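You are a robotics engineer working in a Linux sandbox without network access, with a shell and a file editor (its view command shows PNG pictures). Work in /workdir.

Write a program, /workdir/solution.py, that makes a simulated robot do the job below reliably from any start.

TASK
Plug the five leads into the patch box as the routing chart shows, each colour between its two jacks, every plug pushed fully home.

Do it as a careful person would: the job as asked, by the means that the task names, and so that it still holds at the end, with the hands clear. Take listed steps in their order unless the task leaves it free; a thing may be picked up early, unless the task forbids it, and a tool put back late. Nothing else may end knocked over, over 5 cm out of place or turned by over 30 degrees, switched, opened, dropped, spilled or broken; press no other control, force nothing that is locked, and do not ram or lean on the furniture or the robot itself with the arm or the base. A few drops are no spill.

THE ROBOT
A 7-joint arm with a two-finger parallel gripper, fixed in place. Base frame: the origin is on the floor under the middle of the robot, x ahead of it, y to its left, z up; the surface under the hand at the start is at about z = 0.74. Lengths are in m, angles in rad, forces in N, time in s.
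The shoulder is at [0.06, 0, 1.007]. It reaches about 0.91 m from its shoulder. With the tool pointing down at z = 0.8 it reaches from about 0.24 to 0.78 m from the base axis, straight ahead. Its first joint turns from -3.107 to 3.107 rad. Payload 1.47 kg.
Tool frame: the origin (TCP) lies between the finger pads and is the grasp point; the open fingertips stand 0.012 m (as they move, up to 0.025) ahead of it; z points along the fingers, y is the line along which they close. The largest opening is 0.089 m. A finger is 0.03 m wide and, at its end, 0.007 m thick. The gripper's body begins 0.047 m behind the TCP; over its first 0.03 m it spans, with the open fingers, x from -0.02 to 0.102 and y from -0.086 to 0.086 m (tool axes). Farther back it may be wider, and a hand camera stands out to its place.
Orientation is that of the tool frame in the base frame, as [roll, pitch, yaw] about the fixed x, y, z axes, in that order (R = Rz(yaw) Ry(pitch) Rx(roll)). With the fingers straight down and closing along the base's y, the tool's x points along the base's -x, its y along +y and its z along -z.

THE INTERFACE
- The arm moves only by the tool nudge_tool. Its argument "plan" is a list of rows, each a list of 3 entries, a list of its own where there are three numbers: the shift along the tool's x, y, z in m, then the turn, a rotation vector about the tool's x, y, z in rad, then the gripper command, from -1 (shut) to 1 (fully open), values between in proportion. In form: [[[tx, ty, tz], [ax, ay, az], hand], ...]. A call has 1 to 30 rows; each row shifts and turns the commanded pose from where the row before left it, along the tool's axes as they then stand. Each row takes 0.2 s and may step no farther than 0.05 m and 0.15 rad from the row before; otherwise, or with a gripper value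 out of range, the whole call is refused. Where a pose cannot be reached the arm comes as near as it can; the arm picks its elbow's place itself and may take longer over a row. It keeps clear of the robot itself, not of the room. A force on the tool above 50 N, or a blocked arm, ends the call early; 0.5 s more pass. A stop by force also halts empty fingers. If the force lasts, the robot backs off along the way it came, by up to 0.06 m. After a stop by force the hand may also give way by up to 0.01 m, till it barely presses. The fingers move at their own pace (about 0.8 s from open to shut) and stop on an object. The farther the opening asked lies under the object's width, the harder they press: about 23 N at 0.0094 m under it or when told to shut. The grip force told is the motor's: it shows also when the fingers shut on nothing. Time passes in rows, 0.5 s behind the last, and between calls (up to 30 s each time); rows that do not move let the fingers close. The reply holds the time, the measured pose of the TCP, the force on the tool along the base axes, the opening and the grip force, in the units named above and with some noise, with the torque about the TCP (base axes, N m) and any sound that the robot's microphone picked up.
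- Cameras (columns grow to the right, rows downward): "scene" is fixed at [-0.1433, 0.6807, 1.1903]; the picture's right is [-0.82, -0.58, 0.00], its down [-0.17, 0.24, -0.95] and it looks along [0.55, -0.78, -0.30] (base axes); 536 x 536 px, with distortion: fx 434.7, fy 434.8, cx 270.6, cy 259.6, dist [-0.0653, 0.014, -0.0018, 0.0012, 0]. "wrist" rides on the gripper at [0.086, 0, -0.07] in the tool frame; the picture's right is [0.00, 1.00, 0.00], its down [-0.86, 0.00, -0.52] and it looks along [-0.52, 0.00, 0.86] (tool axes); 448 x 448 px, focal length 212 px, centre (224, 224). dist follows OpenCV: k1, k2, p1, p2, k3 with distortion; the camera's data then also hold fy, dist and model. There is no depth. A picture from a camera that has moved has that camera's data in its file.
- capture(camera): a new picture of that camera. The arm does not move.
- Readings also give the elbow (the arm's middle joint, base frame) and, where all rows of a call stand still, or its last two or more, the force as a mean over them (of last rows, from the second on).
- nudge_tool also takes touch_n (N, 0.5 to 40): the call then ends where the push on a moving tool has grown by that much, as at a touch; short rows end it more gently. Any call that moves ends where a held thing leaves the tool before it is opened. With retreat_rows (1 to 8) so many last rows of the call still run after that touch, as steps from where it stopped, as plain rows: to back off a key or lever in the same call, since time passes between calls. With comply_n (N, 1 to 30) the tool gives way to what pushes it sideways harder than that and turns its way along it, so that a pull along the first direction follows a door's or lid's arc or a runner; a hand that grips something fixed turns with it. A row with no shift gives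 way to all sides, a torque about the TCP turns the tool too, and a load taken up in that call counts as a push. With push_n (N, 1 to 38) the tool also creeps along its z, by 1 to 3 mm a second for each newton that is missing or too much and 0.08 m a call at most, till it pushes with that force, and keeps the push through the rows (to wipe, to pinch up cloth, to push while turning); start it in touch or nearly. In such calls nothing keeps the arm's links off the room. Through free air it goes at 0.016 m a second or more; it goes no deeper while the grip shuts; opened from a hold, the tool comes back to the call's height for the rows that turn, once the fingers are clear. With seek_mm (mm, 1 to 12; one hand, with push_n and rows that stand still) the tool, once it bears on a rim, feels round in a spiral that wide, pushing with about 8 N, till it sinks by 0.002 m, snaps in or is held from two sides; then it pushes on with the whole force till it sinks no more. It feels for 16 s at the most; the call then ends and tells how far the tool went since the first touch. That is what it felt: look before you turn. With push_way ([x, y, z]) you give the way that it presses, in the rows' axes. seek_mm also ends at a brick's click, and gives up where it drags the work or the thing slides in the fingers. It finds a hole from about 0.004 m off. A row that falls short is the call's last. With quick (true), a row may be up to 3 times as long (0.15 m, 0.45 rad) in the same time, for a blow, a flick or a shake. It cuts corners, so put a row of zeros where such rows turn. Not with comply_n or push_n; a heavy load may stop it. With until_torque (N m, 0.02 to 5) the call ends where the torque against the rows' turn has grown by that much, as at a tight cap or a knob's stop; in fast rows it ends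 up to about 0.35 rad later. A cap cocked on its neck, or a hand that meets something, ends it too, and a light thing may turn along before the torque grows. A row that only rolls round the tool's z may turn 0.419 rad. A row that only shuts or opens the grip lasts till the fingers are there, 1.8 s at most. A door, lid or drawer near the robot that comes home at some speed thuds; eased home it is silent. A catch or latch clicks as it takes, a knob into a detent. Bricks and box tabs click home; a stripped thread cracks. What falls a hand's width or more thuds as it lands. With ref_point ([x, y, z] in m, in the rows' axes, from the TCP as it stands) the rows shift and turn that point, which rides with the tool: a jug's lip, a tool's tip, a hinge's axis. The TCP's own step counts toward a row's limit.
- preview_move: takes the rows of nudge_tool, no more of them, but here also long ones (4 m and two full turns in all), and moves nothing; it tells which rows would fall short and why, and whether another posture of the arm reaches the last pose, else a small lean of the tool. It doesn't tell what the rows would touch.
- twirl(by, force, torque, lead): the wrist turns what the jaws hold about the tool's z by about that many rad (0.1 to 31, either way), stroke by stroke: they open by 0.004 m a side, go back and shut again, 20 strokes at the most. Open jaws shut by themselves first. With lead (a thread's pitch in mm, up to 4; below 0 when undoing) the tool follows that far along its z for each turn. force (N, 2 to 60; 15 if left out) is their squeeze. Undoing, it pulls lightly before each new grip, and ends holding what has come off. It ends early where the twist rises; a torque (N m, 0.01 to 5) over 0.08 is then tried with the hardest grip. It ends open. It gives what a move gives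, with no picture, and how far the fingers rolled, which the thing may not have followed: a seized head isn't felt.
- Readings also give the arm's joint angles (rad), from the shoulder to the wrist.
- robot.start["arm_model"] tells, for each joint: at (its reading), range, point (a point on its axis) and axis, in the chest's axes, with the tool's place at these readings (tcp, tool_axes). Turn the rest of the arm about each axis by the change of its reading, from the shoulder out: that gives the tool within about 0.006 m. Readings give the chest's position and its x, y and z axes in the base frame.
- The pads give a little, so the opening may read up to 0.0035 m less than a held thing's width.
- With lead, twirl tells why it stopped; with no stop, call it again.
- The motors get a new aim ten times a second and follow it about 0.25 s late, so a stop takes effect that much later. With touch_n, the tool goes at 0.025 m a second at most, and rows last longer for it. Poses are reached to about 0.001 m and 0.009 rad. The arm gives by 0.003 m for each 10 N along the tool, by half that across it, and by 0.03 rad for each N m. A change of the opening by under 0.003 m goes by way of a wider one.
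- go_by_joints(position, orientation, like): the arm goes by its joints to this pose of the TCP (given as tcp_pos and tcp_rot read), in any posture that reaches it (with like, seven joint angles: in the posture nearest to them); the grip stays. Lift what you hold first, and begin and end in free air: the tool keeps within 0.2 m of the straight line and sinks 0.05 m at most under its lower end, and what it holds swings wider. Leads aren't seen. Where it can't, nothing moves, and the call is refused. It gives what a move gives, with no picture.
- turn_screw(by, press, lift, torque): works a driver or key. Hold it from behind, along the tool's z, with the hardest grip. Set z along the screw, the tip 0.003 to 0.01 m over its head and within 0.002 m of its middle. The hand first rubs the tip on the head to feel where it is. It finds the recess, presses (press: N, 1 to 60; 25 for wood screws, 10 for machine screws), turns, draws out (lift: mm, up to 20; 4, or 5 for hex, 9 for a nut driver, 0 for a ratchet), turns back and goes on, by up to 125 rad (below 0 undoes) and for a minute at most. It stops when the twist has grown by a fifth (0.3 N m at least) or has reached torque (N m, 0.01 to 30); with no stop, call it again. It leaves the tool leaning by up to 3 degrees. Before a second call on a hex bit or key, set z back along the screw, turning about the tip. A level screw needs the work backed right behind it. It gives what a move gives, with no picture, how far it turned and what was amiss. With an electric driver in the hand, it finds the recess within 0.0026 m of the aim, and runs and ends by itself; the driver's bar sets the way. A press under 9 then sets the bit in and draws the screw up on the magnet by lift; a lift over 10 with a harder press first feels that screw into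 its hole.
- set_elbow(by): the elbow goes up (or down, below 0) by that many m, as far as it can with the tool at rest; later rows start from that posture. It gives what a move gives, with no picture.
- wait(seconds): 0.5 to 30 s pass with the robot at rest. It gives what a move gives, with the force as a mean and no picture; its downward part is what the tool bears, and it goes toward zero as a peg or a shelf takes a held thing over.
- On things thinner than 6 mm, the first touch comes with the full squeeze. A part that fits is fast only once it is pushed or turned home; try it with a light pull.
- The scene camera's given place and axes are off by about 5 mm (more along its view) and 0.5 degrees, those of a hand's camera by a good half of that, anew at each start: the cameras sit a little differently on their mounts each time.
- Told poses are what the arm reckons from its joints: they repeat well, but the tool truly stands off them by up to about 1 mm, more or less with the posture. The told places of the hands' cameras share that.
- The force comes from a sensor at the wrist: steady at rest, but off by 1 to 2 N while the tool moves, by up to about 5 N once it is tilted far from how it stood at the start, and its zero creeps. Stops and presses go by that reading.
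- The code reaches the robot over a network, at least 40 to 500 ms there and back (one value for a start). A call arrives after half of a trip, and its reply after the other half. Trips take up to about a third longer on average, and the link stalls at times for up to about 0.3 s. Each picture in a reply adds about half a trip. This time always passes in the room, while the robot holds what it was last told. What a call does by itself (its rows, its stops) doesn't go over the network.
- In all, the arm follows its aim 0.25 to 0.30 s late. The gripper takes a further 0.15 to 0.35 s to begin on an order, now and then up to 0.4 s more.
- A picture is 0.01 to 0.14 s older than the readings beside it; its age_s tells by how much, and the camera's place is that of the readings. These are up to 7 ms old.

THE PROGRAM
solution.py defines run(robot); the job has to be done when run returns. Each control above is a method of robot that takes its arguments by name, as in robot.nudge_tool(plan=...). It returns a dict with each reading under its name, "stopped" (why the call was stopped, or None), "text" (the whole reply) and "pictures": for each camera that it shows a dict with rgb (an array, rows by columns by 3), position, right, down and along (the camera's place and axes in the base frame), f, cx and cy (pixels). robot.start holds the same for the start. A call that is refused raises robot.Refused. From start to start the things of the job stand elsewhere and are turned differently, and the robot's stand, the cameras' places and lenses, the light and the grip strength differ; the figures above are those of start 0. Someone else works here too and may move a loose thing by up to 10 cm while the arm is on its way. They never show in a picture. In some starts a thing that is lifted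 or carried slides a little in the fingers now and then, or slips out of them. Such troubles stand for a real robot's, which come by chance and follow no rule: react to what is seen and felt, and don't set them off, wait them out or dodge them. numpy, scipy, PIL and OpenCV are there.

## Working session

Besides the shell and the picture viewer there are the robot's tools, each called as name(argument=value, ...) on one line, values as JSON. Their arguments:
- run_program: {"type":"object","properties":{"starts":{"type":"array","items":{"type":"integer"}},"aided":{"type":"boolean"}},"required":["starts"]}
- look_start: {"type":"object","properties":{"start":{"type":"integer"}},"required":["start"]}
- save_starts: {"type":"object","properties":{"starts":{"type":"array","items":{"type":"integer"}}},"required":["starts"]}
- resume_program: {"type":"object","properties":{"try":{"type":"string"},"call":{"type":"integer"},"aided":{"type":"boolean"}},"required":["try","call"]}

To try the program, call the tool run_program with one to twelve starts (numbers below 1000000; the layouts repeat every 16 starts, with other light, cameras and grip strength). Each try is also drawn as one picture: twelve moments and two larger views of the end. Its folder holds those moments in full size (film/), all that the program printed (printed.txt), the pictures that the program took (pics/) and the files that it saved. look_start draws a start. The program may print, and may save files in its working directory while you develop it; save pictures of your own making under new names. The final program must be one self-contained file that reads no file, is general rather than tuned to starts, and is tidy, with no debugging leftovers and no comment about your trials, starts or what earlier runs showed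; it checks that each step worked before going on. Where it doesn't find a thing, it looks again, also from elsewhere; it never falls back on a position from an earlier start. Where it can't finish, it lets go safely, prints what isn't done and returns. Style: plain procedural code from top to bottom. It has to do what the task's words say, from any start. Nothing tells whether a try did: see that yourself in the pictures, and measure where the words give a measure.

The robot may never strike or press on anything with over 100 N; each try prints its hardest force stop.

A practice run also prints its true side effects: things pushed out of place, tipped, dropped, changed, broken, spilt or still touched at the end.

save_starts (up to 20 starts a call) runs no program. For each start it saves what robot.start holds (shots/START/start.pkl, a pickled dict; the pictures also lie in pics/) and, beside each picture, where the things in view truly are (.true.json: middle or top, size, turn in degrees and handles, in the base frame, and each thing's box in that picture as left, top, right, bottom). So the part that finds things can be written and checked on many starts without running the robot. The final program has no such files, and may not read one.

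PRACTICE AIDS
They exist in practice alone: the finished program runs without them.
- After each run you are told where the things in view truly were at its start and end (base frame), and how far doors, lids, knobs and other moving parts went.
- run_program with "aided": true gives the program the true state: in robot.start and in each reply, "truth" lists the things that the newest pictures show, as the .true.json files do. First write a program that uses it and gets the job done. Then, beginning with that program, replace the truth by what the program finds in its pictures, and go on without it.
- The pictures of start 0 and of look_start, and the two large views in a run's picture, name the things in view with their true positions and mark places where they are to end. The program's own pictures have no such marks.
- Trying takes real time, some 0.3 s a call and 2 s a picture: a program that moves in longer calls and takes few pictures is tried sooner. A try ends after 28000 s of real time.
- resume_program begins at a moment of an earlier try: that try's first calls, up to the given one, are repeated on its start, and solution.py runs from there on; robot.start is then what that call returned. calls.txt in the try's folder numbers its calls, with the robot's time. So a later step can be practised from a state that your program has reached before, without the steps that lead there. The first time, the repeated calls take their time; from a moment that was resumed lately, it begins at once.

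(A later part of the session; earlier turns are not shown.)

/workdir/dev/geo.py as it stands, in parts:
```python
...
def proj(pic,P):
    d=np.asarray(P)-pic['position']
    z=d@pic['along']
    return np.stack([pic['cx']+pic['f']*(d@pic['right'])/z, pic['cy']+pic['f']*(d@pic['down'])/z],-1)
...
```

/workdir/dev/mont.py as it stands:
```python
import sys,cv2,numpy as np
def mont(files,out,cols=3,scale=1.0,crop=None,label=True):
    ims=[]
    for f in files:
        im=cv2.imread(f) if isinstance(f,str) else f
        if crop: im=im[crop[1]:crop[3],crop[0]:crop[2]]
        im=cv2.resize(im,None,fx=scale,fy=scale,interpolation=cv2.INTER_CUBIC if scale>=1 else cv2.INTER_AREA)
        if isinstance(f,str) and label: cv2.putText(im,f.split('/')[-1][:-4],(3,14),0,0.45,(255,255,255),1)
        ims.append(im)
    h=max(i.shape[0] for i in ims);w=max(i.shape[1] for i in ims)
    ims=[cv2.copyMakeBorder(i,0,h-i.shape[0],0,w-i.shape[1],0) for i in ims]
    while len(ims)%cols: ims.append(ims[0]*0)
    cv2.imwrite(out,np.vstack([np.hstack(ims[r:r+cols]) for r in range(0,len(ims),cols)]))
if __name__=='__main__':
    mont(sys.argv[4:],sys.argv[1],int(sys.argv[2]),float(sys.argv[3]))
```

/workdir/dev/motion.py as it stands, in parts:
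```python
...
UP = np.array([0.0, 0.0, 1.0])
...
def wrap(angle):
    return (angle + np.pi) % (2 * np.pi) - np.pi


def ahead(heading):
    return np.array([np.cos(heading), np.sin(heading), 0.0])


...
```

run_program(starts=[96,99,102,104,105,107,109,110], aided=true)

```text
start 96: the program ran to its end; ended at 36 s after 20 calls; force stops 0; side effects: none; picture: runs/007_start96/film.png
truly, at the start (base frame, m): blue lead middle [0.479, -0.317, 0.742]; blue plug middle [0.47, -0.171, 0.746], turned -6.0 degrees; blue plug middle [0.509, -0.179, 0.746], turned 174.0 degrees; orange lead middle [0.301, -0.177, 0.743]; orange plug middle [0.278, -0.046, 0.746], turned -158.0 degrees; orange plug middle [0.316, -0.033, 0.746], turned -148.0 degrees; green lead middle [0.586, -0.329, 0.745]; green plug middle [0.588, -0.188, 0.746], turned 177.0 degrees; green plug middle [0.633, -0.197, 0.746], turned 155.0 degrees; red lead middle [0.334, -0.296, 0.742]; red plug middle [0.322, -0.153, 0.747], turned -10.0 degrees; red plug middle [0.361, -0.155, 0.746], turned -157.0 degrees; yellow lead middle [0.41, -0.334, 0.742]; yellow plug middle [0.392, -0.191, 0.746], turned -169.0 degrees; yellow plug middle [0.432, -0.192, 0.746], turned -136.0 degrees
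truly, at the end (base frame, m): blue lead middle [0.479, -0.317, 0.742]; blue plug middle [0.47, -0.171, 0.746], turned -6.0 degrees; blue plug middle [0.509, -0.179, 0.746], turned 174.0 degrees; orange lead middle [0.301, -0.177, 0.743]; orange plug middle [0.278, -0.046, 0.746], turned -158.0 degrees; orange plug middle [0.316, -0.033, 0.746], turned -148.0 degrees; green lead middle [0.586, -0.329, 0.745]; green plug middle [0.588, -0.188, 0.746], turned 177.0 degrees; green plug middle [0.633, -0.197, 0.746], turned 155.0 degrees; red lead middle [0.334, -0.296, 0.742]; red plug middle [0.322, -0.153, 0.747], turned -10.0 degrees; red plug middle [0.361, -0.155, 0.746], turned -157.0 degrees; yellow lead middle [0.41, -0.334, 0.742]; yellow plug middle [0.392, -0.191, 0.746], turned -169.0 degrees; yellow plug middle [0.432, -0.192, 0.746], turned -136.0 degrees; patch box middle [0.499, 0.074, 0.792], turned -93.0 degrees

start 99: the program crashed; ended at 4 s after 2 calls; force stops 0; side effects: none; picture: runs/007_start99/film.png
truly, at the start (base frame, m): blue lead middle [0.503, -0.25, 0.742]; blue plug middle [0.474, -0.109, 0.746], turned -5.0 degrees; blue plug middle [0.514, -0.107, 0.746], turned -3.0 degrees; orange lead middle [0.236, -0.296, 0.742]; orange plug middle [0.235, -0.152, 0.746], turned 174.0 degrees; orange plug middle [0.275, -0.158, 0.746], turned -25.0 degrees; green lead middle [0.64, -0.279, 0.742]; green plug middle [0.589, -0.145, 0.746], turned 6.0 degrees; green plug middle [0.628, -0.136, 0.746], turned -158.0 degrees; red lead middle [0.25, -0.184, 0.747]; red plug middle [0.265, -0.047, 0.746], turned 179.0 degrees; red plug middle [0.308, -0.053, 0.746], turned 154.0 degrees; yellow lead middle [0.394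, -0.248, 0.742]; yellow plug middle [0.393, -0.105, 0.746], turned 178.0 degrees; yellow plug middle [0.433, -0.11, 0.746], turned -152.0 degrees
truly, at the end (base frame, m): blue lead middle [0.503, -0.25, 0.742]; blue plug middle [0.474, -0.109, 0.746], turned -5.0 degrees; blue plug middle [0.514, -0.107, 0.746], turned -3.0 degrees; orange lead middle [0.236, -0.296, 0.742]; orange plug middle [0.235, -0.152, 0.746], turned 174.0 degrees; orange plug middle [0.275, -0.158, 0.746], turned -25.0 degrees; green lead middle [0.64, -0.279, 0.742]; green plug middle [0.589, -0.145, 0.746], turned 6.0 degrees; green plug middle [0.628, -0.136, 0.746], turned -158.0 degrees; red lead middle [0.25, -0.184, 0.747]; red plug middle [0.265, -0.047, 0.746], turned 179.0 degrees; red plug middle [0.308, -0.053, 0.746], turned 154.0 degrees; yellow lead middle [0.394, -0.248, 0.742]; yellow plug middle [0.393, -0.105, 0.746], turned 178.0 degrees; yellow plug middle [0.433, -0.11, 0.746], turned -152.0 degrees
Traceback (most recent call last):
  File "solution.py", line 99, in run
    tb = [t for t in r['truth'] if t['name'] == 'patch box'][0]
         ~~~~~~~~~~~~~~~~~~~~~~~~~~~~~~~~~~~~~~~~~~~~~~~~~~~^^^
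IndexError: list index out of range

start 102: the program crashed; ended at 3 s after 2 calls; force stops 0; side effects: none; picture: runs/007_start102/film.png
truly, at the start (base frame, m): blue lead middle [0.558, -0.281, 0.742]; blue plug middle [0.524, -0.141, 0.746], turned -3.0 degrees; blue plug middle [0.563, -0.137, 0.746], turned 0.0 degrees; orange lead middle [0.344, -0.191, 0.744]; orange plug middle [0.282, -0.065, 0.746], turned -153.0 degrees; orange plug middle [0.319, -0.048, 0.746], turned -153.0 degrees; green lead middle [0.646, -0.29, 0.742]; green plug middle [0.652, -0.147, 0.746], turned -17.0 degrees; green plug middle [0.691, -0.154, 0.746], turned 179.0 degrees; red lead middle [0.39, -0.278, 0.742]; red plug middle [0.372, -0.135, 0.746], turned -8.0 degrees; red plug middle [0.412, -0.136, 0.746], turned -140.0 degrees; yellow lead middle [0.46, -0.275, 0.742]; yellow plug middle [0.442, -0.133, 0.746], turned -172.0 degrees; yellow plug middle [0.482, -0.134, 0.746], turned -139.0 degrees
truly, at the end (base frame, m): blue lead middle [0.558, -0.281, 0.742]; blue plug middle [0.524, -0.141, 0.746], turned -3.0 degrees; blue plug middle [0.563, -0.137, 0.746], turned 0.0 degrees; orange lead middle [0.344, -0.191, 0.744]; orange plug middle [0.282, -0.065, 0.746], turned -153.0 degrees; orange plug middle [0.319, -0.048, 0.746], turned -153.0 degrees; green lead middle [0.646, -0.29, 0.742]; green plug middle [0.652, -0.147, 0.746], turned -17.0 degrees; green plug middle [0.691, -0.154, 0.746], turned 179.0 degrees; red lead middle [0.39, -0.278, 0.742]; red plug middle [0.372, -0.135, 0.746], turned -8.0 degrees; red plug middle [0.412, -0.136, 0.746], turned -140.0 degrees; yellow lead middle [0.46, -0.275, 0.742]; yellow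 plug middle [0.442, -0.133, 0.746], turned -172.0 degrees; yellow plug middle [0.482, -0.134, 0.746], turned -139.0 degrees
Traceback (most recent call last):
  File "solution.py", line 99, in run
    tb = [t for t in r['truth'] if t['name'] == 'patch box'][0]
         ~~~~~~~~~~~~~~~~~~~~~~~~~~~~~~~~~~~~~~~~~~~~~~~~~~~^^^
IndexError: list index out of range

start 104: the program ran to its end; ended at 34 s after 20 calls; force stops 0; side effects: none; picture: runs/007_start104/film.png
truly, at the start (base frame, m): blue lead middle [0.496, -0.472, 0.742]; blue plug middle [0.472, -0.33, 0.746], turned -7.0 degrees; blue plug middle [0.512, -0.329, 0.746], turned -4.0 degrees; orange lead middle [0.221, -0.48, 0.742]; orange plug middle [0.216, -0.337, 0.746], turned 179.0 degrees; orange plug middle [0.255, -0.341, 0.746], turned -151.0 degrees; green lead middle [0.621, -0.435, 0.742]; green plug middle [0.643, -0.293, 0.746], turned -24.0 degrees; green plug middle [0.682, -0.305, 0.746], turned 172.0 degrees; red lead middle [0.34, -0.498, 0.742]; red plug middle [0.317, -0.356, 0.746], turned -5.0 degrees; red plug middle [0.357, -0.358, 0.746], turned -174.0 degrees; yellow lead middle [0.418, -0.463, 0.742]; yellow plug middle [0.398, -0.321, 0.746], turned -175.0 degrees; yellow plug middle [0.438, -0.321, 0.746], turned -80.0 degrees
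truly, at the end (base frame, m): blue lead middle [0.496, -0.472, 0.742]; blue plug middle [0.472, -0.33, 0.746], turned -7.0 degrees; blue plug middle [0.512, -0.329, 0.746], turned -4.0 degrees; orange lead middle [0.221, -0.48, 0.742]; orange plug middle [0.216, -0.337, 0.746], turned 179.0 degrees; orange plug middle [0.255, -0.341, 0.746], turned -151.0 degrees; green lead middle [0.621, -0.435, 0.742]; green plug middle [0.643, -0.293, 0.746], turned -24.0 degrees; green plug middle [0.682, -0.305, 0.746], turned 172.0 degrees; red lead middle [0.34, -0.498, 0.742]; red plug middle [0.317, -0.356, 0.746], turned -5.0 degrees; red plug middle [0.357, -0.358, 0.746], turned -174.0 degrees; yellow lead middle [0.418, -0.463, 0.742]; yellow plug middle [0.398, -0.321, 0.746], turned -175.0 degrees; yellow plug middle [0.438, -0.321, 0.746], turned -80.0 degrees; patch box middle [0.434, -0.059, 0.792], turned -113.0 degrees

start 105: the program ran to its end; ended at 59 s after 23 calls; force stops 0; side effects: none; picture: runs/007_start105/film.png
truly, at the start (base frame, m): blue lead middle [0.483, -0.322, 0.742]; blue plug middle [0.469, -0.179, 0.746], turned -10.0 degrees; blue plug middle [0.509, -0.18, 0.746], turned -8.0 degrees; orange lead middle [0.259, -0.191, 0.744]; orange plug middle [0.229, -0.052, 0.746], turned -176.0 degrees; orange plug middle [0.269, -0.051, 0.746], turned -111.0 degrees; green lead middle [0.552, -0.344, 0.742]; green plug middle [0.556, -0.2, 0.746], turned -17.0 degrees; green plug middle [0.596, -0.207, 0.746], turned -180.0 degrees; red lead middle [0.25, -0.302, 0.742]; red plug middle [0.236, -0.159, 0.746], turned -13.0 degrees; red plug middle [0.276, -0.16, 0.747], turned -179.0 degrees; yellow lead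 middle [0.383, -0.308, 0.742]; yellow plug middle [0.348, -0.169, 0.746], turned -169.0 degrees; yellow plug middle [0.388, -0.165, 0.746], turned -139.0 degrees; patch box middle [0.459, 0.105, 0.792], turned -103.0 degrees
truly, at the end (base frame, m): blue lead middle [0.483, -0.322, 0.742]; blue plug middle [0.469, -0.179, 0.746], turned -10.0 degrees; blue plug middle [0.509, -0.18, 0.746], turned -8.0 degrees; orange lead middle [0.259, -0.191, 0.744]; orange plug middle [0.229, -0.052, 0.746], turned -176.0 degrees; orange plug middle [0.269, -0.051, 0.746], turned -111.0 degrees; green lead middle [0.552, -0.344, 0.742]; green plug middle [0.556, -0.2, 0.746], turned -17.0 degrees; green plug middle [0.596, -0.207, 0.746], turned -180.0 degrees; red lead middle [0.25, -0.302, 0.742]; red plug middle [0.236, -0.159, 0.746], turned -13.0 degrees; red plug middle [0.276, -0.16, 0.747], turned -179.0 degrees; yellow lead middle [0.383, -0.308, 0.742]; yellow plug middle [0.348, -0.169, 0.746], turned -169.0 degrees; yellow plug middle [0.388, -0.165, 0.746], turned -139.0 degrees; patch box middle [0.459, 0.105, 0.792], turned -103.0 degrees

start 107: the program crashed; ended at 2 s after 2 calls; force stops 0; side effects: none; picture: runs/007_start107/film.png
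truly, at the start (base frame, m): blue lead middle [0.594, -0.309, 0.743]; blue plug middle [0.556, -0.18, 0.746], turned -180.0 degrees; blue plug middle [0.616, -0.156, 0.747], turned 20.0 degrees; orange lead middle [0.349, -0.33, 0.742]; orange plug middle [0.327, -0.189, 0.746], turned -167.0 degrees; orange plug middle [0.367, -0.188, 0.746], turned -134.0 degrees; green lead middle [0.631, -0.22, 0.743]; green plug middle [0.688, -0.087, 0.746], turned 146.0 degrees; green plug middle [0.722, -0.11, 0.746], turned 152.0 degrees; red lead middle [0.279, -0.177, 0.734]; red plug middle [0.33, -0.044, 0.746], turned 149.0 degrees; red plug middle [0.364, -0.064, 0.746], turned 149.0 degrees; yellow lead middle [0.462, -0.271, 0.742]; yellow plug middle [0.425, -0.132, 0.746], turned -168.0 degrees; yellow plug middle [0.465, -0.128, 0.746], turned -138.0 degrees
truly, at the end (base frame, m): blue lead middle [0.594, -0.309, 0.743]; blue plug middle [0.556, -0.18, 0.746], turned -180.0 degrees; blue plug middle [0.616, -0.156, 0.747], turned 20.0 degrees; orange lead middle [0.349, -0.33, 0.742]; orange plug middle [0.327, -0.189, 0.746], turned -167.0 degrees; orange plug middle [0.367, -0.188, 0.746], turned -134.0 degrees; green lead middle [0.631, -0.22, 0.743]; green plug middle [0.688, -0.087, 0.746], turned 146.0 degrees; green plug middle [0.722, -0.11, 0.746], turned 152.0 degrees; red lead middle [0.279, -0.177, 0.734]; red plug middle [0.33, -0.044, 0.746], turned 149.0 degrees; red plug middle [0.364, -0.064, 0.746], turned 149.0 degrees; yellow lead middle [0.462, -0.271, 0.742]; yellow plug middle [0.425, -0.132, 0.746], turned -168.0 degrees; yellow plug middle [0.465, -0.128, 0.746], turned -138.0 degrees
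Traceback (most recent call last):
  File "solution.py", line 99, in run
    tb = [t for t in r['truth'] if t['name'] == 'patch box'][0]
         ~~~~~~~~~~~~~~~~~~~~~~~~~~~~~~~~~~~~~~~~~~~~~~~~~~~^^^
IndexError: list index out of range

start 109: the program ran to its end; ended at 40 s after 21 calls; force stops 0; side effects: none; picture: runs/007_start109/film.png
truly, at the start (base frame, m): blue lead middle [0.491, -0.403, 0.742]; blue plug middle [0.471, -0.261, 0.746], turned -8.0 degrees; blue plug middle [0.511, -0.261, 0.746], turned -6.0 degrees; orange lead middle [0.292, -0.431, 0.744]; orange plug middle [0.222, -0.304, 0.746], turned -157.0 degrees; orange plug middle [0.258, -0.294, 0.746], turned -164.0 degrees; green lead middle [0.736, -0.388, 0.742]; green plug middle [0.648, -0.275, 0.746], turned 23.0 degrees; green plug middle [0.683, -0.255, 0.746], turned -141.0 degrees; red lead middle [0.301, -0.37, 0.747]; red plug middle [0.309, -0.232, 0.746], turned 178.0 degrees; red plug middle [0.345, -0.234, 0.746], turned 161.0 degrees; yellow lead middle [0.418, -0.413, 0.742]; yellow plug middle [0.398, -0.271, 0.746], turned -175.0 degrees; yellow plug middle [0.438, -0.271, 0.746], turned -80.0 degrees; patch box middle [0.436, 0.032, 0.792], turned -90.0 degrees
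truly, at the end (base frame, m): blue lead middle [0.491, -0.403, 0.742]; blue plug middle [0.471, -0.261, 0.746], turned -8.0 degrees; blue plug middle [0.511, -0.261, 0.746], turned -6.0 degrees; orange lead middle [0.292, -0.431, 0.744]; orange plug middle [0.222, -0.304, 0.746], turned -157.0 degrees; orange plug middle [0.258, -0.294, 0.746], turned -164.0 degrees; green lead middle [0.736, -0.388, 0.742]; green plug middle [0.648, -0.275, 0.746], turned 23.0 degrees; green plug middle [0.683, -0.255, 0.746], turned -141.0 degrees; red lead middle [0.301, -0.37, 0.747]; red plug middle [0.309, -0.232, 0.746], turned 178.0 degrees; red plug middle [0.345, -0.234, 0.746], turned 161.0 degrees; yellow lead middle [0.418, -0.413, 0.742]; yellow plug middle [0.398, -0.271, 0.746], turned -175.0 degrees; yellow plug middle [0.438, -0.271, 0.746], turned -80.0 degrees; patch box middle [0.436, 0.032, 0.792], turned -90.0 degrees

start 110: the program crashed; ended at 11 s after 3 calls; force stops 0; side effects: none; picture: runs/007_start110/film.png
truly, at the start (base frame, m): blue lead middle [0.592, -0.281, 0.743]; blue plug middle [0.57, -0.139, 0.746], turned -177.0 degrees; blue plug middle [0.611, -0.139, 0.746], turned -173.0 degrees; orange lead middle [0.335, -0.256, 0.742]; orange plug middle [0.345, -0.113, 0.746], turned 173.0 degrees; orange plug middle [0.384, -0.122, 0.746], turned -157.0 degrees; green lead middle [0.647, -0.276, 0.744]; green plug middle [0.661, -0.134, 0.746], turned 173.0 degrees; green plug middle [0.698, -0.142, 0.746], turned 164.0 degrees; red lead middle [0.444, -0.263, 0.742]; red plug middle [0.424, -0.121, 0.746], turned -6.0 degrees; red plug middle [0.464, -0.121, 0.746], turned -144.0 degrees; yellow lead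 middle [0.518, -0.263, 0.742]; yellow plug middle [0.498, -0.121, 0.746], turned -175.0 degrees; yellow plug middle [0.538, -0.121, 0.746], turned -80.0 degrees; patch box middle [0.534, 0.171, 0.792], turned -85.0 degrees
truly, at the end (base frame, m): blue lead middle [0.592, -0.281, 0.743]; blue plug middle [0.57, -0.139, 0.746], turned -177.0 degrees; blue plug middle [0.611, -0.139, 0.746], turned -173.0 degrees; orange lead middle [0.335, -0.256, 0.742]; orange plug middle [0.345, -0.113, 0.746], turned 173.0 degrees; orange plug middle [0.384, -0.122, 0.746], turned -157.0 degrees; green lead middle [0.647, -0.276, 0.744]; green plug middle [0.661, -0.134, 0.746], turned 173.0 degrees; green plug middle [0.698, -0.142, 0.746], turned 164.0 degrees; red lead middle [0.444, -0.263, 0.742]; red plug middle [0.424, -0.121, 0.746], turned -6.0 degrees; red plug middle [0.464, -0.121, 0.746], turned -144.0 degrees; yellow lead middle [0.518, -0.263, 0.742]; yellow plug middle [0.498, -0.121, 0.746], turned -175.0 degrees; yellow plug middle [0.538, -0.121, 0.746], turned -80.0 degrees
Traceback (most recent call last):
  File "solution.py", line 99, in run
    tb = [t for t in r['truth'] if t['name'] == 'patch box'][0]
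         ~~~~~~~~~~~~~~~~~~~~~~~~~~~~~~~~~~~~~~~~~~~~~~~~~~~^^^
IndexError: list index out of range
```

```bash
cd /workdir; ls runs; cat runs/*start104/q.txt runs/*start105/q.txt
```

```text
002_start8
003_start2
004_start2
005_start2
006_start2
007_start102
007_start104
007_start105
007_start107
007_start109
007_start110
007_start96
007_start99
over 3.9 [-0.1  0.2 -0.3] [-0.934, -0.691, 0.312, 2.051, 0.442, 1.573, 2.213]
chart 6.7 [ 0.1 -0.6 -0.2] [-1.072, -0.564, 0.456, 2.143, 0.503, 1.148, 2.485]
left 11.2 [ 0. -1.  0.] [-0.513, -0.565, 0.738, 1.852, 0.37, 1.717, 1.773]
cal0 15.3 [-0.3 -1.3 -0.2] [-0.75, -0.874, 0.827, 2.773, 0.665, 1.15, 2.541]
cal1 17.6 [-0.5 -1.1 -0.1] [-0.719, -0.934, 0.665, 2.971, 0.604, 1.075, 2.588]
cal2 20.1 [-0.5 -1.1  0.5] [-0.923, -0.834, 0.391, 2.962, 0.346, 1.0, 2.7]
cal3 23.7 [ 0.3 -1.   0.7] [-0.791, -0.611, 0.176, 2.806, 0.124, 0.946, 1.826]
leads0 27.2 [-0.1 -0.7  0.8] [-0.674, -0.257, -0.052, 2.04, -0.012, 1.356, 0.85]
leads1 30.3 [-0.1 -0.7  0.3] [-0.494, 0.482, 0.044, 1.127, -0.021, 1.531, 1.119]
leads2 33.7 [-0.8 -0.9  0.1] [-0.641, -0.202, -0.091, 2.307, -0.019, 1.033, 0.853]
over 11.4 [ 0.1 -0.4 -0.1] [-0.119, -0.649, -0.157, 2.072, 0.066, 1.459, 2.587]
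chart 14.6 [ 0.1  0.1 -0.4] [-0.12, -0.471, 0.11, 2.155, 0.101, 1.005, 3.021]
left 19.3 [ 0.1  0.3 -0.2] [0.323, -0.37, 0.201, 1.873, 0.07, 1.627, 2.086]
cal0 30.1 [-0.1  0.7  0.6] [1.23, -0.461, -0.667, 2.627, -0.354, 0.922, -2.627]
cal1 32.8 [-0.1 -0.2  0.1] [1.002, -0.667, -0.637, 2.859, -0.482, 0.904, -2.48]
cal2 35.6 [-0.2  0.6  0.8] [0.646, -0.915, -0.649, 2.93, -0.572, 1.089, -2.412]
cal3 47.1 [-0.3 -0.   0.3] [-0.464, -0.682, 0.4, 2.82, 0.304, 0.983, 2.049]
leads0 51.1 [-1.6 -0.2  0.6] [-0.613, -0.258, -0.105, 2.039, -0.03, 1.365, 0.867]
leads1 54.6 [-0.8 -0.5  0.8] [-0.456, 0.487, -0.012, 1.115, 0.003, 1.543, 1.108]
leads2 58.2 [-1.7  0.3  0.7] [-0.585, -0.206, -0.141, 2.307, -0.035, 1.04, 0.869]
```

```bash
cd /workdir; python3 dev/mont.py v/a.png 4 0.8 $(ls runs/007_start104/pics/*wrist.png | tail -10) $(ls runs/007_start{99,107}/pics/*wrist.png | grep -v 000_)
```

```text
(no output)
```

View /workdir/v/a.png

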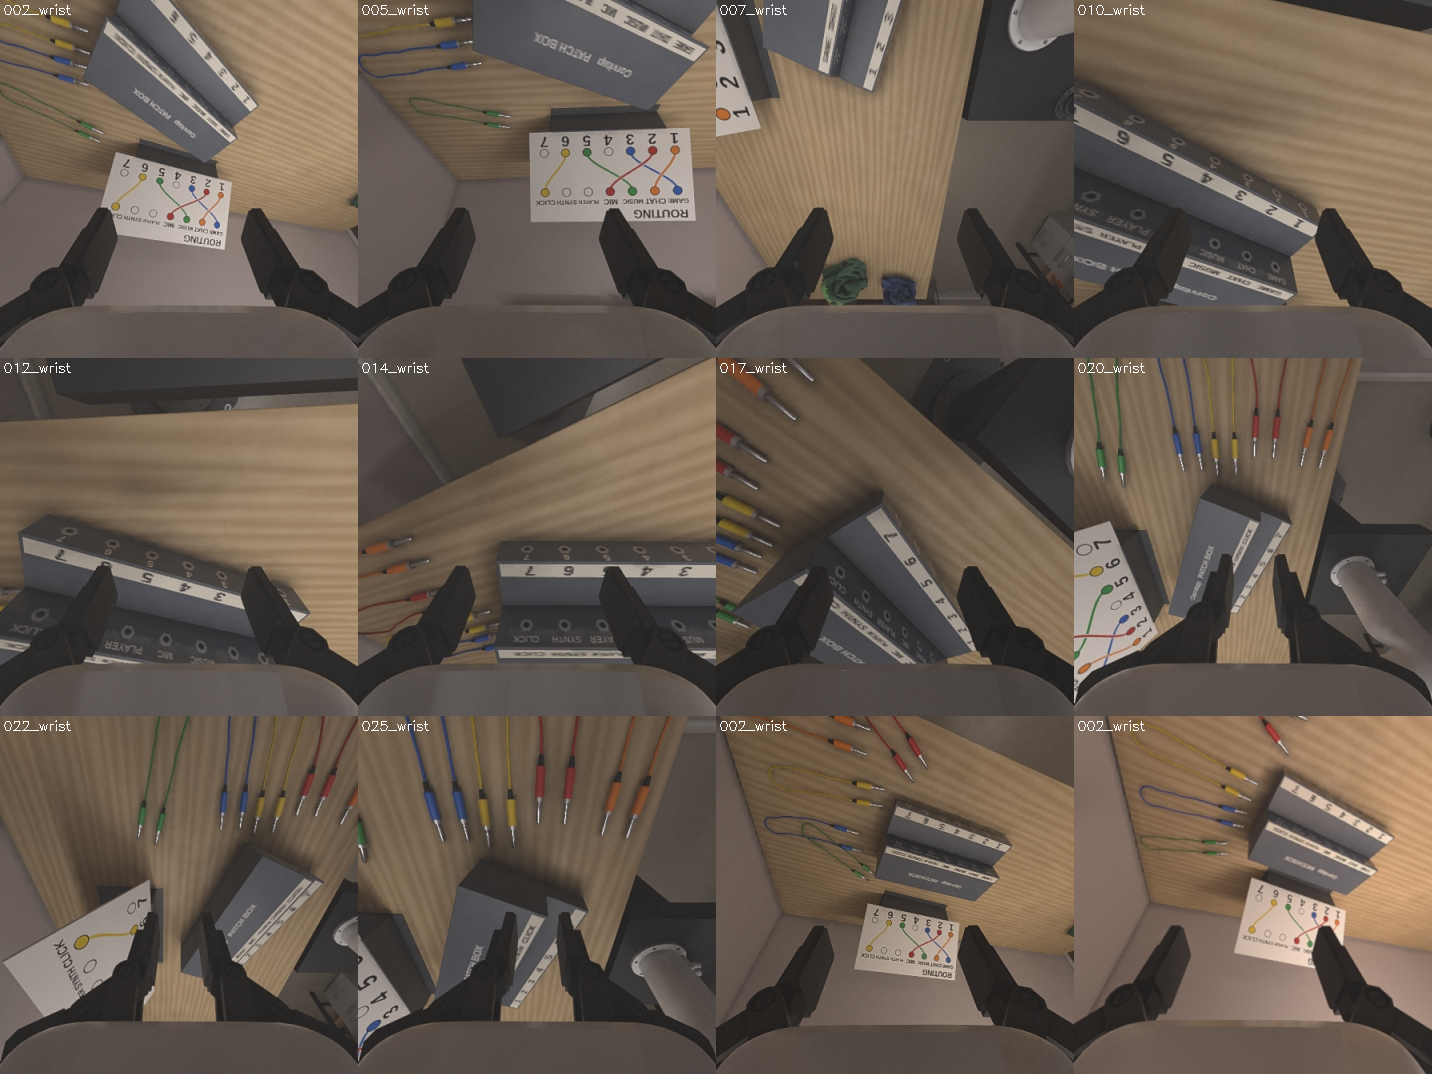

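```bash
cd /workdir; cat > dev/col.py <<'EOF'
import sys,json,glob; sys.path.insert(0,'dev')
from geo import *
def chroma(rgb):
    l=np.log(rgb.astype(np.float32)+6)
    return np.stack([l[...,0]-l[...,1],l[...,2]-l[...,1]],-1)
items=[]
for i in range(16):
    d=pickle.load(open(f'shots/{i}/start.pkl','rb'))
    items.append((str(i),d['pictures']['wrist'],json.load(open(f'shots/{i}/pics/000_wrist.true.json'))['things']))
for f in sorted(glob.glob('runs/007*/log.pkl')):
    r=pickle.load(open(f,'rb'))[-1]
    items.append((f[14:17],r['pictures']['wrist'],r['truth']))
for n,pic,T in items:
    c=chroma(cv2.GaussianBlur(pic['rgb'],(0,0),0.6))
    m=(c[...,0]>0.05)&(c[...,1]<-0.22)&(c[...,0]<0.45)&(c[...,1]>-0.7)
    w=np.median(c[m],0); s=f'{n:>3} wood {w[0]:.2f} {w[1]:.2f} sd {c[m][:,0].std():.2f} {c[m][:,1].std():.2f} L{np.median(pic["rgb"][m][:,1]):.0f}'
    for col in ['red','orange','yellow','green','blue']:
        best=None
        for t in T:
            if t['name']==col+' plug':
                uv=proj(pic,np.array(t['centre'])+[0,-0.01,0]).astype(int)
                if 5<uv[0]<440 and 5<uv[1]<370:
                    p=(c[uv[1]-3:uv[1]+4,uv[0]-3:uv[0]+4]-w).reshape(-1,2); k=np.argsort(-np.linalg.norm(p,axis=1))[:8]; best=np.median(p[k],0)
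        s+=' | '+(f'{col[0]} {best[0]:5.2f} {best[1]:5.2f}' if best is not None else ' '*13)
    print(s)
EOF
python3 dev/col.py
```

```text
  0 wood 0.16 -0.25 sd 0.03 0.03 L95 | r  0.55  0.17 | o  0.34 -0.22 | y  0.01 -0.47 | g -0.49 -0.15 | b -0.33  0.59
  1 wood 0.18 -0.23 sd 0.06 0.06 L124 | r  0.59  0.18 | o  0.34 -0.27 | y  0.00 -0.56 | g -0.57 -0.19 | b -0.39  0.67
  2 wood 0.17 -0.29 sd 0.02 0.03 L112 | r  0.71  0.21 | o  0.38 -0.38 | y  0.01 -0.69 | g -0.67 -0.25 | b -0.49  0.73
  3 wood 0.19 -0.23 sd 0.04 0.04 L101 | r  0.52  0.16 | o  0.33 -0.22 | y  0.01 -0.46 | g -0.53 -0.20 | b -0.32  0.60
  4 wood 0.15 -0.23 sd 0.07 0.07 L96 | r  0.55  0.18 | o  0.30 -0.17 | y  0.00 -0.50 | g -0.52 -0.18 | b -0.33  0.63
  5 wood 0.13 -0.23 sd 0.04 0.04 L105 | r  0.58  0.17 | o  0.34 -0.26 | y  0.01 -0.54 | g -0.53 -0.18 | b -0.38  0.62
  6 wood 0.19 -0.27 sd 0.03 0.03 L127 | r  0.67  0.17 | o  0.34 -0.28 | y  0.00 -0.58 | g -0.51 -0.20 | b -0.36  0.65
  7 wood 0.14 -0.24 sd 0.05 0.11 L83 | r  0.63  0.21 |               | y  0.01 -0.57 | g -0.60 -0.19 | b -0.44  0.69
  8 wood 0.17 -0.24 sd 0.04 0.04 L129 | r  0.65  0.17 | o  0.35 -0.29 | y  0.01 -0.52 | g -0.53 -0.19 | b -0.39  0.65
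  9 wood 0.19 -0.24 sd 0.03 0.03 L121 | r  0.64  0.20 | o  0.36 -0.29 | y  0.00 -0.63 | g -0.60 -0.20 | b -0.42  0.66
 10 wood 0.17 -0.26 sd 0.03 0.04 L110 | r  0.71  0.19 | o  0.37 -0.33 | y  0.01 -0.75 | g -0.66 -0.28 | b -0.48  0.73
 11 wood 0.15 -0.23 sd 0.03 0.04 L119 | r  0.61  0.19 | o  0.35 -0.31 | y  0.01 -0.60 | g -0.54 -0.18 | b -0.40  0.65
 12 wood 0.17 -0.23 sd 0.04 0.04 L124 | r  0.58  0.15 | o  0.33 -0.25 | y  0.01 -0.45 | g -0.51 -0.21 | b -0.35  0.63
 13 wood 0.16 -0.24 sd 0.03 0.04 L100 | r  0.59  0.17 |               | y  0.01 -0.59 | g -0.54 -0.19 | b -0.41  0.66
 14 wood 0.16 -0.23 sd 0.06 0.06 L91 | r  0.55  0.18 | o  0.33 -0.22 | y  0.00 -0.51 | g -0.54 -0.17 | b -0.37  0.63
 15 wood 0.14 -0.23 sd 0.05 0.06 L119 | r  0.56  0.19 | o  0.34 -0.24 | y  0.02 -0.51 | g -0.55 -0.20 | b -0.37  0.64
104 wood 0.17 -0.23 sd 0.05 0.08 L97 | r  0.61  0.19 | o  0.34 -0.25 | y  0.00 -0.50 |               | b -0.41  0.68
105 wood 0.17 -0.23 sd 0.03 0.05 L100 | r  0.51  0.18 | o -0.15  0.23 | y  0.01 -0.47 | g -0.48 -0.19 | b -0.32  0.58
109 wood 0.16 -0.25 sd 0.03 0.05 L111 | r  0.61  0.18 | o  0.37 -0.27 | y  0.01 -0.56 |               | b -0.42  0.66
96/ wood 0.13 -0.23 sd 0.03 0.06 L97 | r  0.52  0.16 | o  0.29 -0.17 | y  0.02 -0.46 | g -0.58 -0.21 | b -0.35  0.61
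```

```bash
cd /workdir; cat > dev/vision.py <<'EOF'


# ---------------------------------------------------------------- pictures

def chroma(rgb):
    logs = np.log(cv2.GaussianBlur(rgb.astype(np.float32), (0, 0), 0.6) + 6)
    return np.dstack([logs[..., 0] - logs[..., 1], logs[..., 2] - logs[..., 1]])


def remount(view, mount):
    """The view with the camera shifted and turned on its mount, in the camera's own axes."""
    told = np.column_stack([view.told[name] for name in ("right", "down", "along")])
    moved = SimpleNamespace(**vars(view))
    moved.position = view.told["position"] + told @ mount[:3]
    moved.axes = told @ Rotation.from_rotvec(mount[3:]).as_matrix()
    return moved


def make_view(picture, mount, wood):
    rgb = np.asarray(picture["rgb"])
    view = SimpleNamespace(told=picture, rgb=rgb, f=picture["f"], centre=np.array([picture["cx"], picture["cy"]]) - 0.5,
                           light=np.log(rgb.astype(np.float32).mean(axis=2) + 6), chroma=chroma(rgb), wood=wood)
    return remount(view, mount)


def project(view, points):
    local = (points - view.position) @ view.axes
    return view.centre + view.f * local[..., :2] / np.maximum(local[..., 2:], 1e-3)


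def ray(view, pixel):
    way = view.axes @ np.append((np.asarray(pixel) - view.centre) / view.f, 1.0)
    return way / np.linalg.norm(way)


def sample(view, image, points, outside=0.0):
    """The picture's values at points of the room, given as rows by columns by 3."""
    pixels = project(view, points).astype(np.float32)
    return cv2.remap(image, pixels[..., 0], pixels[..., 1], cv2.INTER_LINEAR, borderValue=outside)


def above_fingers(image):
    clear = image.astype(np.float32)
    clear[FINGER_ROW:] = 0
    return clear


def ground(height, cell):
    """A level grid over the work area: x grows with the row, y with the column."""
    x, y = np.meshgrid(np.arange(*AREA_X, cell), np.arange(*AREA_Y, cell), indexing="ij")
    return np.dstack([x, y, np.full_like(x, height)])


def wood_chroma(view, table):
    """The commonest warm colour at the table's height; all other colours are judged against it."""
    seen = sample(view, above_fingers(view.chroma), ground(table, 0.005)).reshape(-1, 2)
    warm = seen[seen[:, 0] - seen[:, 1] > 0.27]
    return np.median(warm, axis=0) if len(warm) > 500 else None


def share(view, name):
    """How far each pixel's colour has gone from the wood's toward a named colour, 0 to 1."""
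    goal, floor = np.array(TINTS[name]), TINT_FLOOR.get(name, 0.0)
    size = np.linalg.norm(goal)
    shift = view.chroma - view.wood
    along = shift @ goal / size
    aside = np.abs(shift[..., 0] * goal[1] - shift[..., 1] * goal[0]) / size
    gate = np.clip((0.06 + 0.42 * along - aside) / 0.06, 0, 1)
    return (np.clip((along / size - floor) / (1 - floor), 0, 1) * gate).astype(np.float32)


def bare_wood(view):
    return (np.linalg.norm(view.chroma - view.wood, axis=2) < 0.13).astype(np.float32)


# ---------------------------------------------------------------- the patch box

def box_axes(box):
    """Columns: into the box, to its left, up. The box's origin is the foot of its front's middle."""
    return np.column_stack([ahead(box.heading), ahead(box.heading + np.pi / 2), UP])


def from_box(box, local):
    return box.origin + np.asarray(local) @ box_axes(box).T


def to_box(box, points):
    return (points - box.origin) @ box_axes(box)


def jack_local(jack):
    tier, column = jack
    return np.array([TIER_FRONT[tier], (3 - column) * JACK_PITCH, JACK_HEIGHT[tier]])


def surface_height(box, points):
    """How high the table or the box's decks reach under the points."""
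    local = to_box(box, points)
    inside = (np.abs(local[..., 1]) < BOX_HALF_WIDTH) & (local[..., 0] > 0) & (local[..., 0] < BOX_DEPTH)
    return box.origin[2] + inside * np.where(local[..., 0] > TIER_FRONT[1], TIER_TOP[1], TIER_TOP[0])


def spot_box(view, table):
    """Finds the box from above by its two grey decks, each with a white label strip in front."""
    cell = 0.004
    grey = above_fingers(share(view, "grey"))
    around = cv2.morphologyEx(view.light, cv2.MORPH_OPEN, np.ones((25, 25), np.uint8))
    white = grey * np.clip((view.light - around - 0.25) / 0.3, 0, 1)
    wood = above_fingers(bare_wood(view))
    grids = [ground(table + top, cell) for top in TIER_TOP]
    maps = [[sample(view, image, grid) for image in (white, grey - white - wood)] for grid in grids]
    dx, dy = np.mgrid[-70:71, -70:71] * cell
    best = (0.0, None)
    for heading in np.radians(np.arange(-60, 61, 2)):
        depth = dx * np.cos(heading) + dy * np.sin(heading)
        wide = np.abs(dy * np.cos(heading) - dx * np.sin(heading)) < BOX_HALF_WIDTH
        score = 0
        for (strips, decks), front, back in zip(maps, TIER_FRONT, (TIER_FRONT[1], BOX_DEPTH)):
            for image, near, far in ((strips, front + 0.003, front + 0.022), (decks, front + 0.026, back)):
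                kernel = (wide & (depth > near) & (depth < far)).astype(np.float32)
                score = score + cv2.filter2D(image, -1, kernel / kernel.sum() / 4, borderType=cv2.BORDER_CONSTANT)
        peak = np.unravel_index(np.argmax(score), score.shape)
        if score[peak] > best[0]:
            best = (score[peak], SimpleNamespace(origin=np.append(grids[0][peak][:2], table), heading=heading))
    return best[1] if best[0] > BOX_SCORE else None


def nut_template():
    y, x = np.mgrid[-76:77, -76:77] * NUT_CELL / 3
    flats = np.max([np.abs(x * np.sin(a) + y * np.cos(a)) for a in (0, np.pi / 3, -np.pi / 3)], axis=0)
    nut = np.where(np.hypot(x, y) < 0.0036, -0.8, flats < 0.0075).astype(np.float32)
    return cv2.GaussianBlur(cv2.resize(nut, (51, 51), interpolation=cv2.INTER_AREA), (0, 0), 1.5)


def find_nuts(view, box, reach):
    """The pixels of the jacks' hex nuts that show within reach of where they are expected."""
    template, span = nut_template(), int(reach / NUT_CELL)
    rows, columns = np.mgrid[-span - 25:span + 26, -span - 25:span + 26] * NUT_CELL
    patch = np.dstack([np.zeros_like(rows), columns, rows])
    found = []
    for jack in JACKS:
        face = sample(view, view.light, from_box(box, jack_local(jack) + patch), view.light.mean())
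        fit = cv2.matchTemplate(np.exp(face), template, cv2.TM_CCOEFF_NORMED)
        i, j = np.unravel_index(np.argmax(fit), fit.shape)
        if fit[i, j] > 0.72 and 0 < min(i, j) and max(i, j) < 2 * span:
            di, dj = (0.5 * (a - c) / (a - 2 * b + c - 1e-9) for a, b, c in (fit[i - 1:i + 2, j], fit[i, j - 1:j + 2]))
            offset = np.array([0, j + dj - span, i + di - span]) * NUT_CELL
            found.append((jack, project(view, from_box(box, jack_local(jack) + offset))))
    return found


def fit_box(views, box, mount, mount_doubt, reach):
    """Fits the box's place and the camera's mount to the nuts seen; also tells how many agree."""
    def unpack(x):
        return SimpleNamespace(origin=np.append(x[:2], box.origin[2]), heading=x[2]), x[3:]

    def misses(x, sightings):
        guess, shift = unpack(x)
        return np.vstack([project(remount(view, shift), from_box(guess, [jack_local(jack) for jack, _ in nuts]))
                          - [pixel for _, pixel in nuts] for view, nuts in sightings])

    def cost(x, sightings):
        return np.concatenate([misses(x, sightings).ravel(), 0.3 * (x - prior) / doubt])

    x = prior = np.concatenate([box.origin[:2], [box.heading], mount])
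    doubt = np.concatenate([[reach, reach, 4 * reach], mount_doubt])
    for radius in (reach, 0.004):
        guess, shift = unpack(x)
        sightings = [(view, find_nuts(remount(view, shift), guess, radius)) for view in views]
        sightings = [(view, nuts) for view, nuts in sightings if nuts]
        if not sightings:
            return box, mount, 0
        x = least_squares(cost, x, args=(sightings,), loss="soft_l1", f_scale=0.5, x_scale=doubt).x
    return *unpack(x), int(np.sum(np.linalg.norm(misses(x, sightings), axis=1) < 1.2))


# ---------------------------------------------------------------- plugs

def plug_score(view, colour, middles, ways):
    """How well plugs with these barrel middles, pointing these ways, match the picture; about 1 at best."""
    middles, ways = middles[:, None], ways[:, None]
    side = np.cross(ways, view.position - middles)
    side /= np.linalg.norm(side, axis=2, keepdims=True)
    front = np.cross(side, ways)

    def mean(image, lengths, radius, angles):
        s, a = (grid.reshape(1, -1, 1) for grid in np.meshgrid(lengths, np.radians(angles)))
        points = middles + s * ways + radius * (np.cos(a) * front + np.sin(a) * side)
        return sample(view, image, points).mean(axis=1)

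    tint, grey = view.tints[colour], view.tints["grey"]
    half = BARREL_LENGTH / 2
    barrel, arc = np.linspace(-half + 0.003, half - 0.003, 7), [-35, 0, 35]
    boot, collar = np.linspace(-half - 0.009, -half - 0.004, 3), [half + 0.0015, half + 0.003]
    pin = np.linspace(half + 0.009, TIP_AHEAD - 0.004, 5)
    inside = 0.4 * mean(tint, barrel, BARREL_RADIUS, [-55, -20, 20, 55]) + 0.3 * mean(tint, barrel, BARREL_RADIUS - 0.001, [-90, 90])
    inside += 0.3 * mean(tint, [-half + 0.001, half - 0.0012], BARREL_RADIUS, arc)
    beyond = 0.4 * mean(tint, barrel, BARREL_RADIUS + 0.0015, [-90, 90]) + 0.15 * mean(tint, [half + 0.0012], BARREL_RADIUS, arc)
    beyond += 0.15 * mean(tint, boot, 0.003, arc)
    metal = 0.5 * mean(grey, pin, 0.003, [-20, 20]) + 0.5 * mean(grey, boot, 0.003, arc)
    contrast = mean(view.light, collar, BARREL_RADIUS, arc) - mean(view.light, boot, 0.003, arc)
    return 0.7 * (inside - beyond) + 0.15 * metal + 0.15 * np.clip(contrast / 0.6, -1, 1)


def add_tints(view):
    view.tints = {name: np.clip(share(view, name) / 0.8, 0, 1) for name in TINTS}
    return view


def pointing(poses):
    heading, rise = poses[..., 3], poses[..., 4]
    return np.stack([np.cos(heading) * np.cos(rise), np.sin(heading) * np.cos(rise), np.sin(rise)], axis=-1)


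def fit_plug(views, colour, starts, spread):
    """The best pose (x, y, z of the barrel's middle, heading, rise) near the starts, and its score."""
    def scores(poses):
        return np.mean([plug_score(view, colour, poses[:, :3], pointing(poses)) for view in views], axis=0)

    random = np.random.default_rng(0)
    poses = np.asarray(starts, float)
    for shrink in 0.72 ** np.arange(11):
        elite = poses[np.argsort(-scores(poses))[:10]]
        steps = random.normal(size=(160, 5)) * spread * shrink
        poses = np.vstack([elite, elite[random.integers(len(elite), size=160)] + steps])
    values = scores(poses)
    return poses[np.argmax(values)], float(values.max())


def resting_point(view, pixel, box):
    """Where the barrel of a plug seen at the pixel lies, if it rests on a deck or on the table."""
    way = ray(view, pixel)
    for top in (TIER_TOP[1], TIER_TOP[0], 0.0):
        level = box.origin[2] + top
        point = view.position + way * (level + BARREL_RADIUS - view.position[2]) / min(way[2], -0.05)
        if surface_height(box, point) >= level - 1e-6:
            return point
    return point


def find_plugs(view, colour, box):
    """The loose plugs of a colour that lie in the picture, as (pose, score), the best first."""
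    thickness = cv2.distanceTransform((view.tints[colour] > 0.55).astype(np.uint8), cv2.DIST_L2, 5)
    plugs = []
    for _ in range(14):
        row, column = np.unravel_index(np.argmax(thickness), thickness.shape)
        if thickness[row, column] < 1.9:
            break
        point = resting_point(view, (column, row), box)
        scale = view.f / max((point - view.position) @ view.axes[:, 2], 0.03)
        thick = thickness[row, column] / scale
        cv2.circle(thickness, (int(column), int(row)), int(0.013 * scale) + 2, 0, -1)
        if thick < 0.0033 or any(np.linalg.norm(pose[:3] - point) < 0.018 for pose, _ in plugs):
            continue
        starts = [[*(point + shift * ahead(heading)), heading, 0]
                  for heading in np.radians(np.arange(0, 360, 10)) for shift in np.linspace(-0.012, 0.012, 7)]
        pose, score = fit_plug([view], colour, starts, [0.002, 0.002, 0, 0.1, 0])
        if score > PLUG_SCORE and all(np.linalg.norm(pose[:3] - other[:3]) > 0.011 for other, _ in plugs):
            plugs.append((pose, score))
    return sorted(plugs, key=lambda plug: -plug[1])
EOF
cat > dev/consts.py <<'EOF'

AREA_X, AREA_Y = (0.10, 0.95), (-0.65, 0.65)
FINGER_ROW = 246
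TINTS = {"red": (0.58, 0.18), "orange": (0.34, -0.25), "yellow": (0.0, -0.52), "green": (-0.54, -0.19),
         "blue": (-0.38, 0.64), "grey": (-0.13, 0.18)}
TINT_FLOOR = {"blue": 0.58}
COLOURS = ("red", "orange", "yellow", "green", "blue")
BOX_HALF_WIDTH, BOX_DEPTH = 0.178, 0.2
TIER_FRONT, TIER_TOP, JACK_HEIGHT = (0.0, 0.08), (0.052, 0.104), (0.026, 0.078)
JACK_PITCH = 0.048
JACKS = [(tier, column) for tier in (0, 1) for column in range(7)]
NUT_CELL = 0.0004
BOX_SCORE = 0.1
BARREL_LENGTH, BARREL_RADIUS, TIP_AHEAD = 0.034, 0.0065, 0.052
PLUG_SCORE = 0.3
EOF
cat > dev/load.py <<'EOF'
import pickle, glob, json, time, sys, os
for f in ['motion','consts','vision']: exec(open(f'/workdir/dev/{f}.py').read())
def start_items():
    for i in range(16):
        d=pickle.load(open(f'/workdir/shots/{i}/start.pkl','rb'))
        yield str(i),d['pictures']['wrist'],json.load(open(f'/workdir/shots/{i}/pics/000_wrist.true.json'))['things']
def jpic(png):
    p=json.load(open(png[:-4]+'.json')); p={k:(np.array(v) if isinstance(v,list) else v) for k,v in p.items()}; p['rgb']=cv2.imread(png)[...,::-1].copy(); return p
def tbox(T):
    for t in T:
        if t['name']=='patch box':
            h=np.radians(t['yaw']+90); return SimpleNamespace(origin=np.append(np.array(t['centre'])[:2]-0.1*ahead(h)[:2],0.74),heading=h)
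def tplugs(T, col):
    out = []
    lead = [t for t in T if t['name'] == col + ' lead']
    for t in T:
        if t['name'] == col + ' plug':
            c = np.array(t['centre']); d = None
            if lead:
                cs = np.array(lead[0]['corners']); k = np.argmin(np.abs(np.linalg.norm(cs - c, axis=1) - 0.039)); d = c - cs[k]; d /= np.linalg.norm(d)
            out.append((c, d))
    return out
EOF
cat > dev/t1.py <<'EOF'
exec(open('/workdir/dev/load.py').read())
src=open('dev/vision.py').read().replace("return best[1] if best[0] > BOX_SCORE else None","return best"); exec(src)
Z=np.zeros(6)
for n,pic,T in start_items():
    v=make_view(pic,Z,None); v.wood=wood_chroma(v,0.74); t0=time.time()
    s,b=spot_box(v,0.74); tb=tbox(T)
    print(n,np.round(v.wood,2),'%.2f'%s,np.round(b.origin[:2],3),'%.2f'%b.heading, '' if tb is None else (np.round((b.origin-tb.origin)[:2]*1e3).tolist(),round(np.degrees(b.heading-tb.heading))),'%.1fs'%(time.time()-t0))
for f in sorted(glob.glob('runs/007*/log.pkl')):
    L=pickle.load(open(f,'rb'))
    v=make_view(L[0]['pictures']['wrist'],Z,None); wood=v.wood=wood_chroma(v,0.74)
    s,b=spot_box(v,0.74); tb=tbox(L[0]['truth']); t0=time.time()
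    vs=[make_view(r['pictures']['wrist'],Z,wood) for r in L if r['tag'].startswith('cal')]
    b2,m,k=fit_box(vs,b,Z,np.array([.003,.003,.008,.006,.006,.006]),0.018)
    print(f,'%.2f'%s,np.round((b.origin-tb.origin)[:2]*1e3),np.round((b2.origin-tb.origin)[:2]*1e3,1),'%.1f'%np.degrees(b2.heading-tb.heading),np.round(m*1e3,1),k,'%.1fs'%(time.time()-t0))
    for r in L[-3:]:
        v=add_tints(make_view(r['pictures']['wrist'],m,wood)); t0=time.time(); s=''
        for c in COLOURS:
            tp=tplugs(r['truth'],c)
            for pose,sc in find_plugs(v,c,b2):
                if not tp: s+=f' {c[0]}?{sc:.2f}'; continue
                cc,d=min(tp,key=lambda a:np.linalg.norm(a[0]-pose[:3])); e=pose[:3]-cc; w=ahead(pose[3])
                s+=' %s%.2f(%.0f,%.0f,%s)'%(c[0],sc,e@w*1e3,np.cross(w,e)[2]*1e3,'' if d is None else '%.0f'%np.degrees(wrap(pose[3]-np.arctan2(d[1],d[0]))))
        print('   ',s,'%.1fs'%(time.time()-t0))
print([t for r in L for t in r['truth'] if 'chart' in t['name']][:1])
EOF
python3 dev/t1.py
```

```text
0 [ 0.16 -0.25] 0.34 [0.4   0.046] -0.07  0.7s
1 [ 0.17 -0.2 ] 0.44 [0.484 0.138] 0.14 ([-5.0, -4.0], 1) 0.7s
2 [ 0.17 -0.29] 0.78 [0.44 0.03] 0.14 ([1.0, 1.0], 1) 0.7s
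3 [ 0.18 -0.22] 0.30 [ 0.1   -0.542] 0.07  0.7s
4 [ 0.15 -0.2 ] 0.26 [ 0.156 -0.582] 0.98  0.7s
5 [ 0.13 -0.23] 0.61 [0.392 0.018] 0.21 ([2.0, -18.0], 1) 0.7s
6 [ 0.19 -0.26] 0.73 [0.42  0.122] 0.07 ([1.0, -2.0], -1) 0.7s
7 [ 0.13 -0.2 ] 0.42 [0.352 0.038] 0.14 ([6.0, -18.0], -1) 0.7s
8 [ 0.16 -0.24] 0.79 [ 0.34  -0.018] -0.42 ([-2.0, 2.0], -1) 0.7s
9 [ 0.18 -0.23] 0.72 [0.36  0.122] -0.21 ([-2.0, -5.0], 1) 0.7s
10 [ 0.17 -0.26] 0.75 [0.492 0.114] 0.07 ([6.0, -3.0], 0) 0.8s
11 [ 0.15 -0.22] 0.56 [0.436 0.118] -0.03 ([2.0, 1.0], -1) 0.8s
12 [ 0.16 -0.22] 0.35 [ 0.296 -0.602] 1.05  0.8s
13 [ 0.16 -0.24] 0.53 [0.336 0.018] 0.00 ([0.0, -14.0], 0) 0.8s
14 [ 0.15 -0.21] 0.35 [0.44  0.138] 0.03 ([6.0, -24.0], -3) 0.8s
15 [ 0.13 -0.21] 0.29 [ 0.172 -0.614] 1.05  0.8sTraceback (most recent call last):
  File "/workdir/dev/t1.py", line 13, in <module>
    b2,m,k=fit_box(vs,b,Z,np.array([.003,.003,.008,.006,.006,.006]),0.018)
           ~~~~~~~^^^^^^^^^^^^^^^^^^^^^^^^^^^^^^^^^^^^^^^^^^^^^^^^^^^^^^^^
  File "<string>", line 169, in fit_box
  File "<string>", line 142, in find_nuts
  File "<string>", line 39, in sample
cv2.error: OpenCV(4.12.0) :-1: error: (-5:Bad argument) in function 'remap'
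> Overload resolution failed:
>  - Scalar value for argument 'borderValue' is not numeric
>  - Scalar value for argument 'borderValue' is not numeric
```

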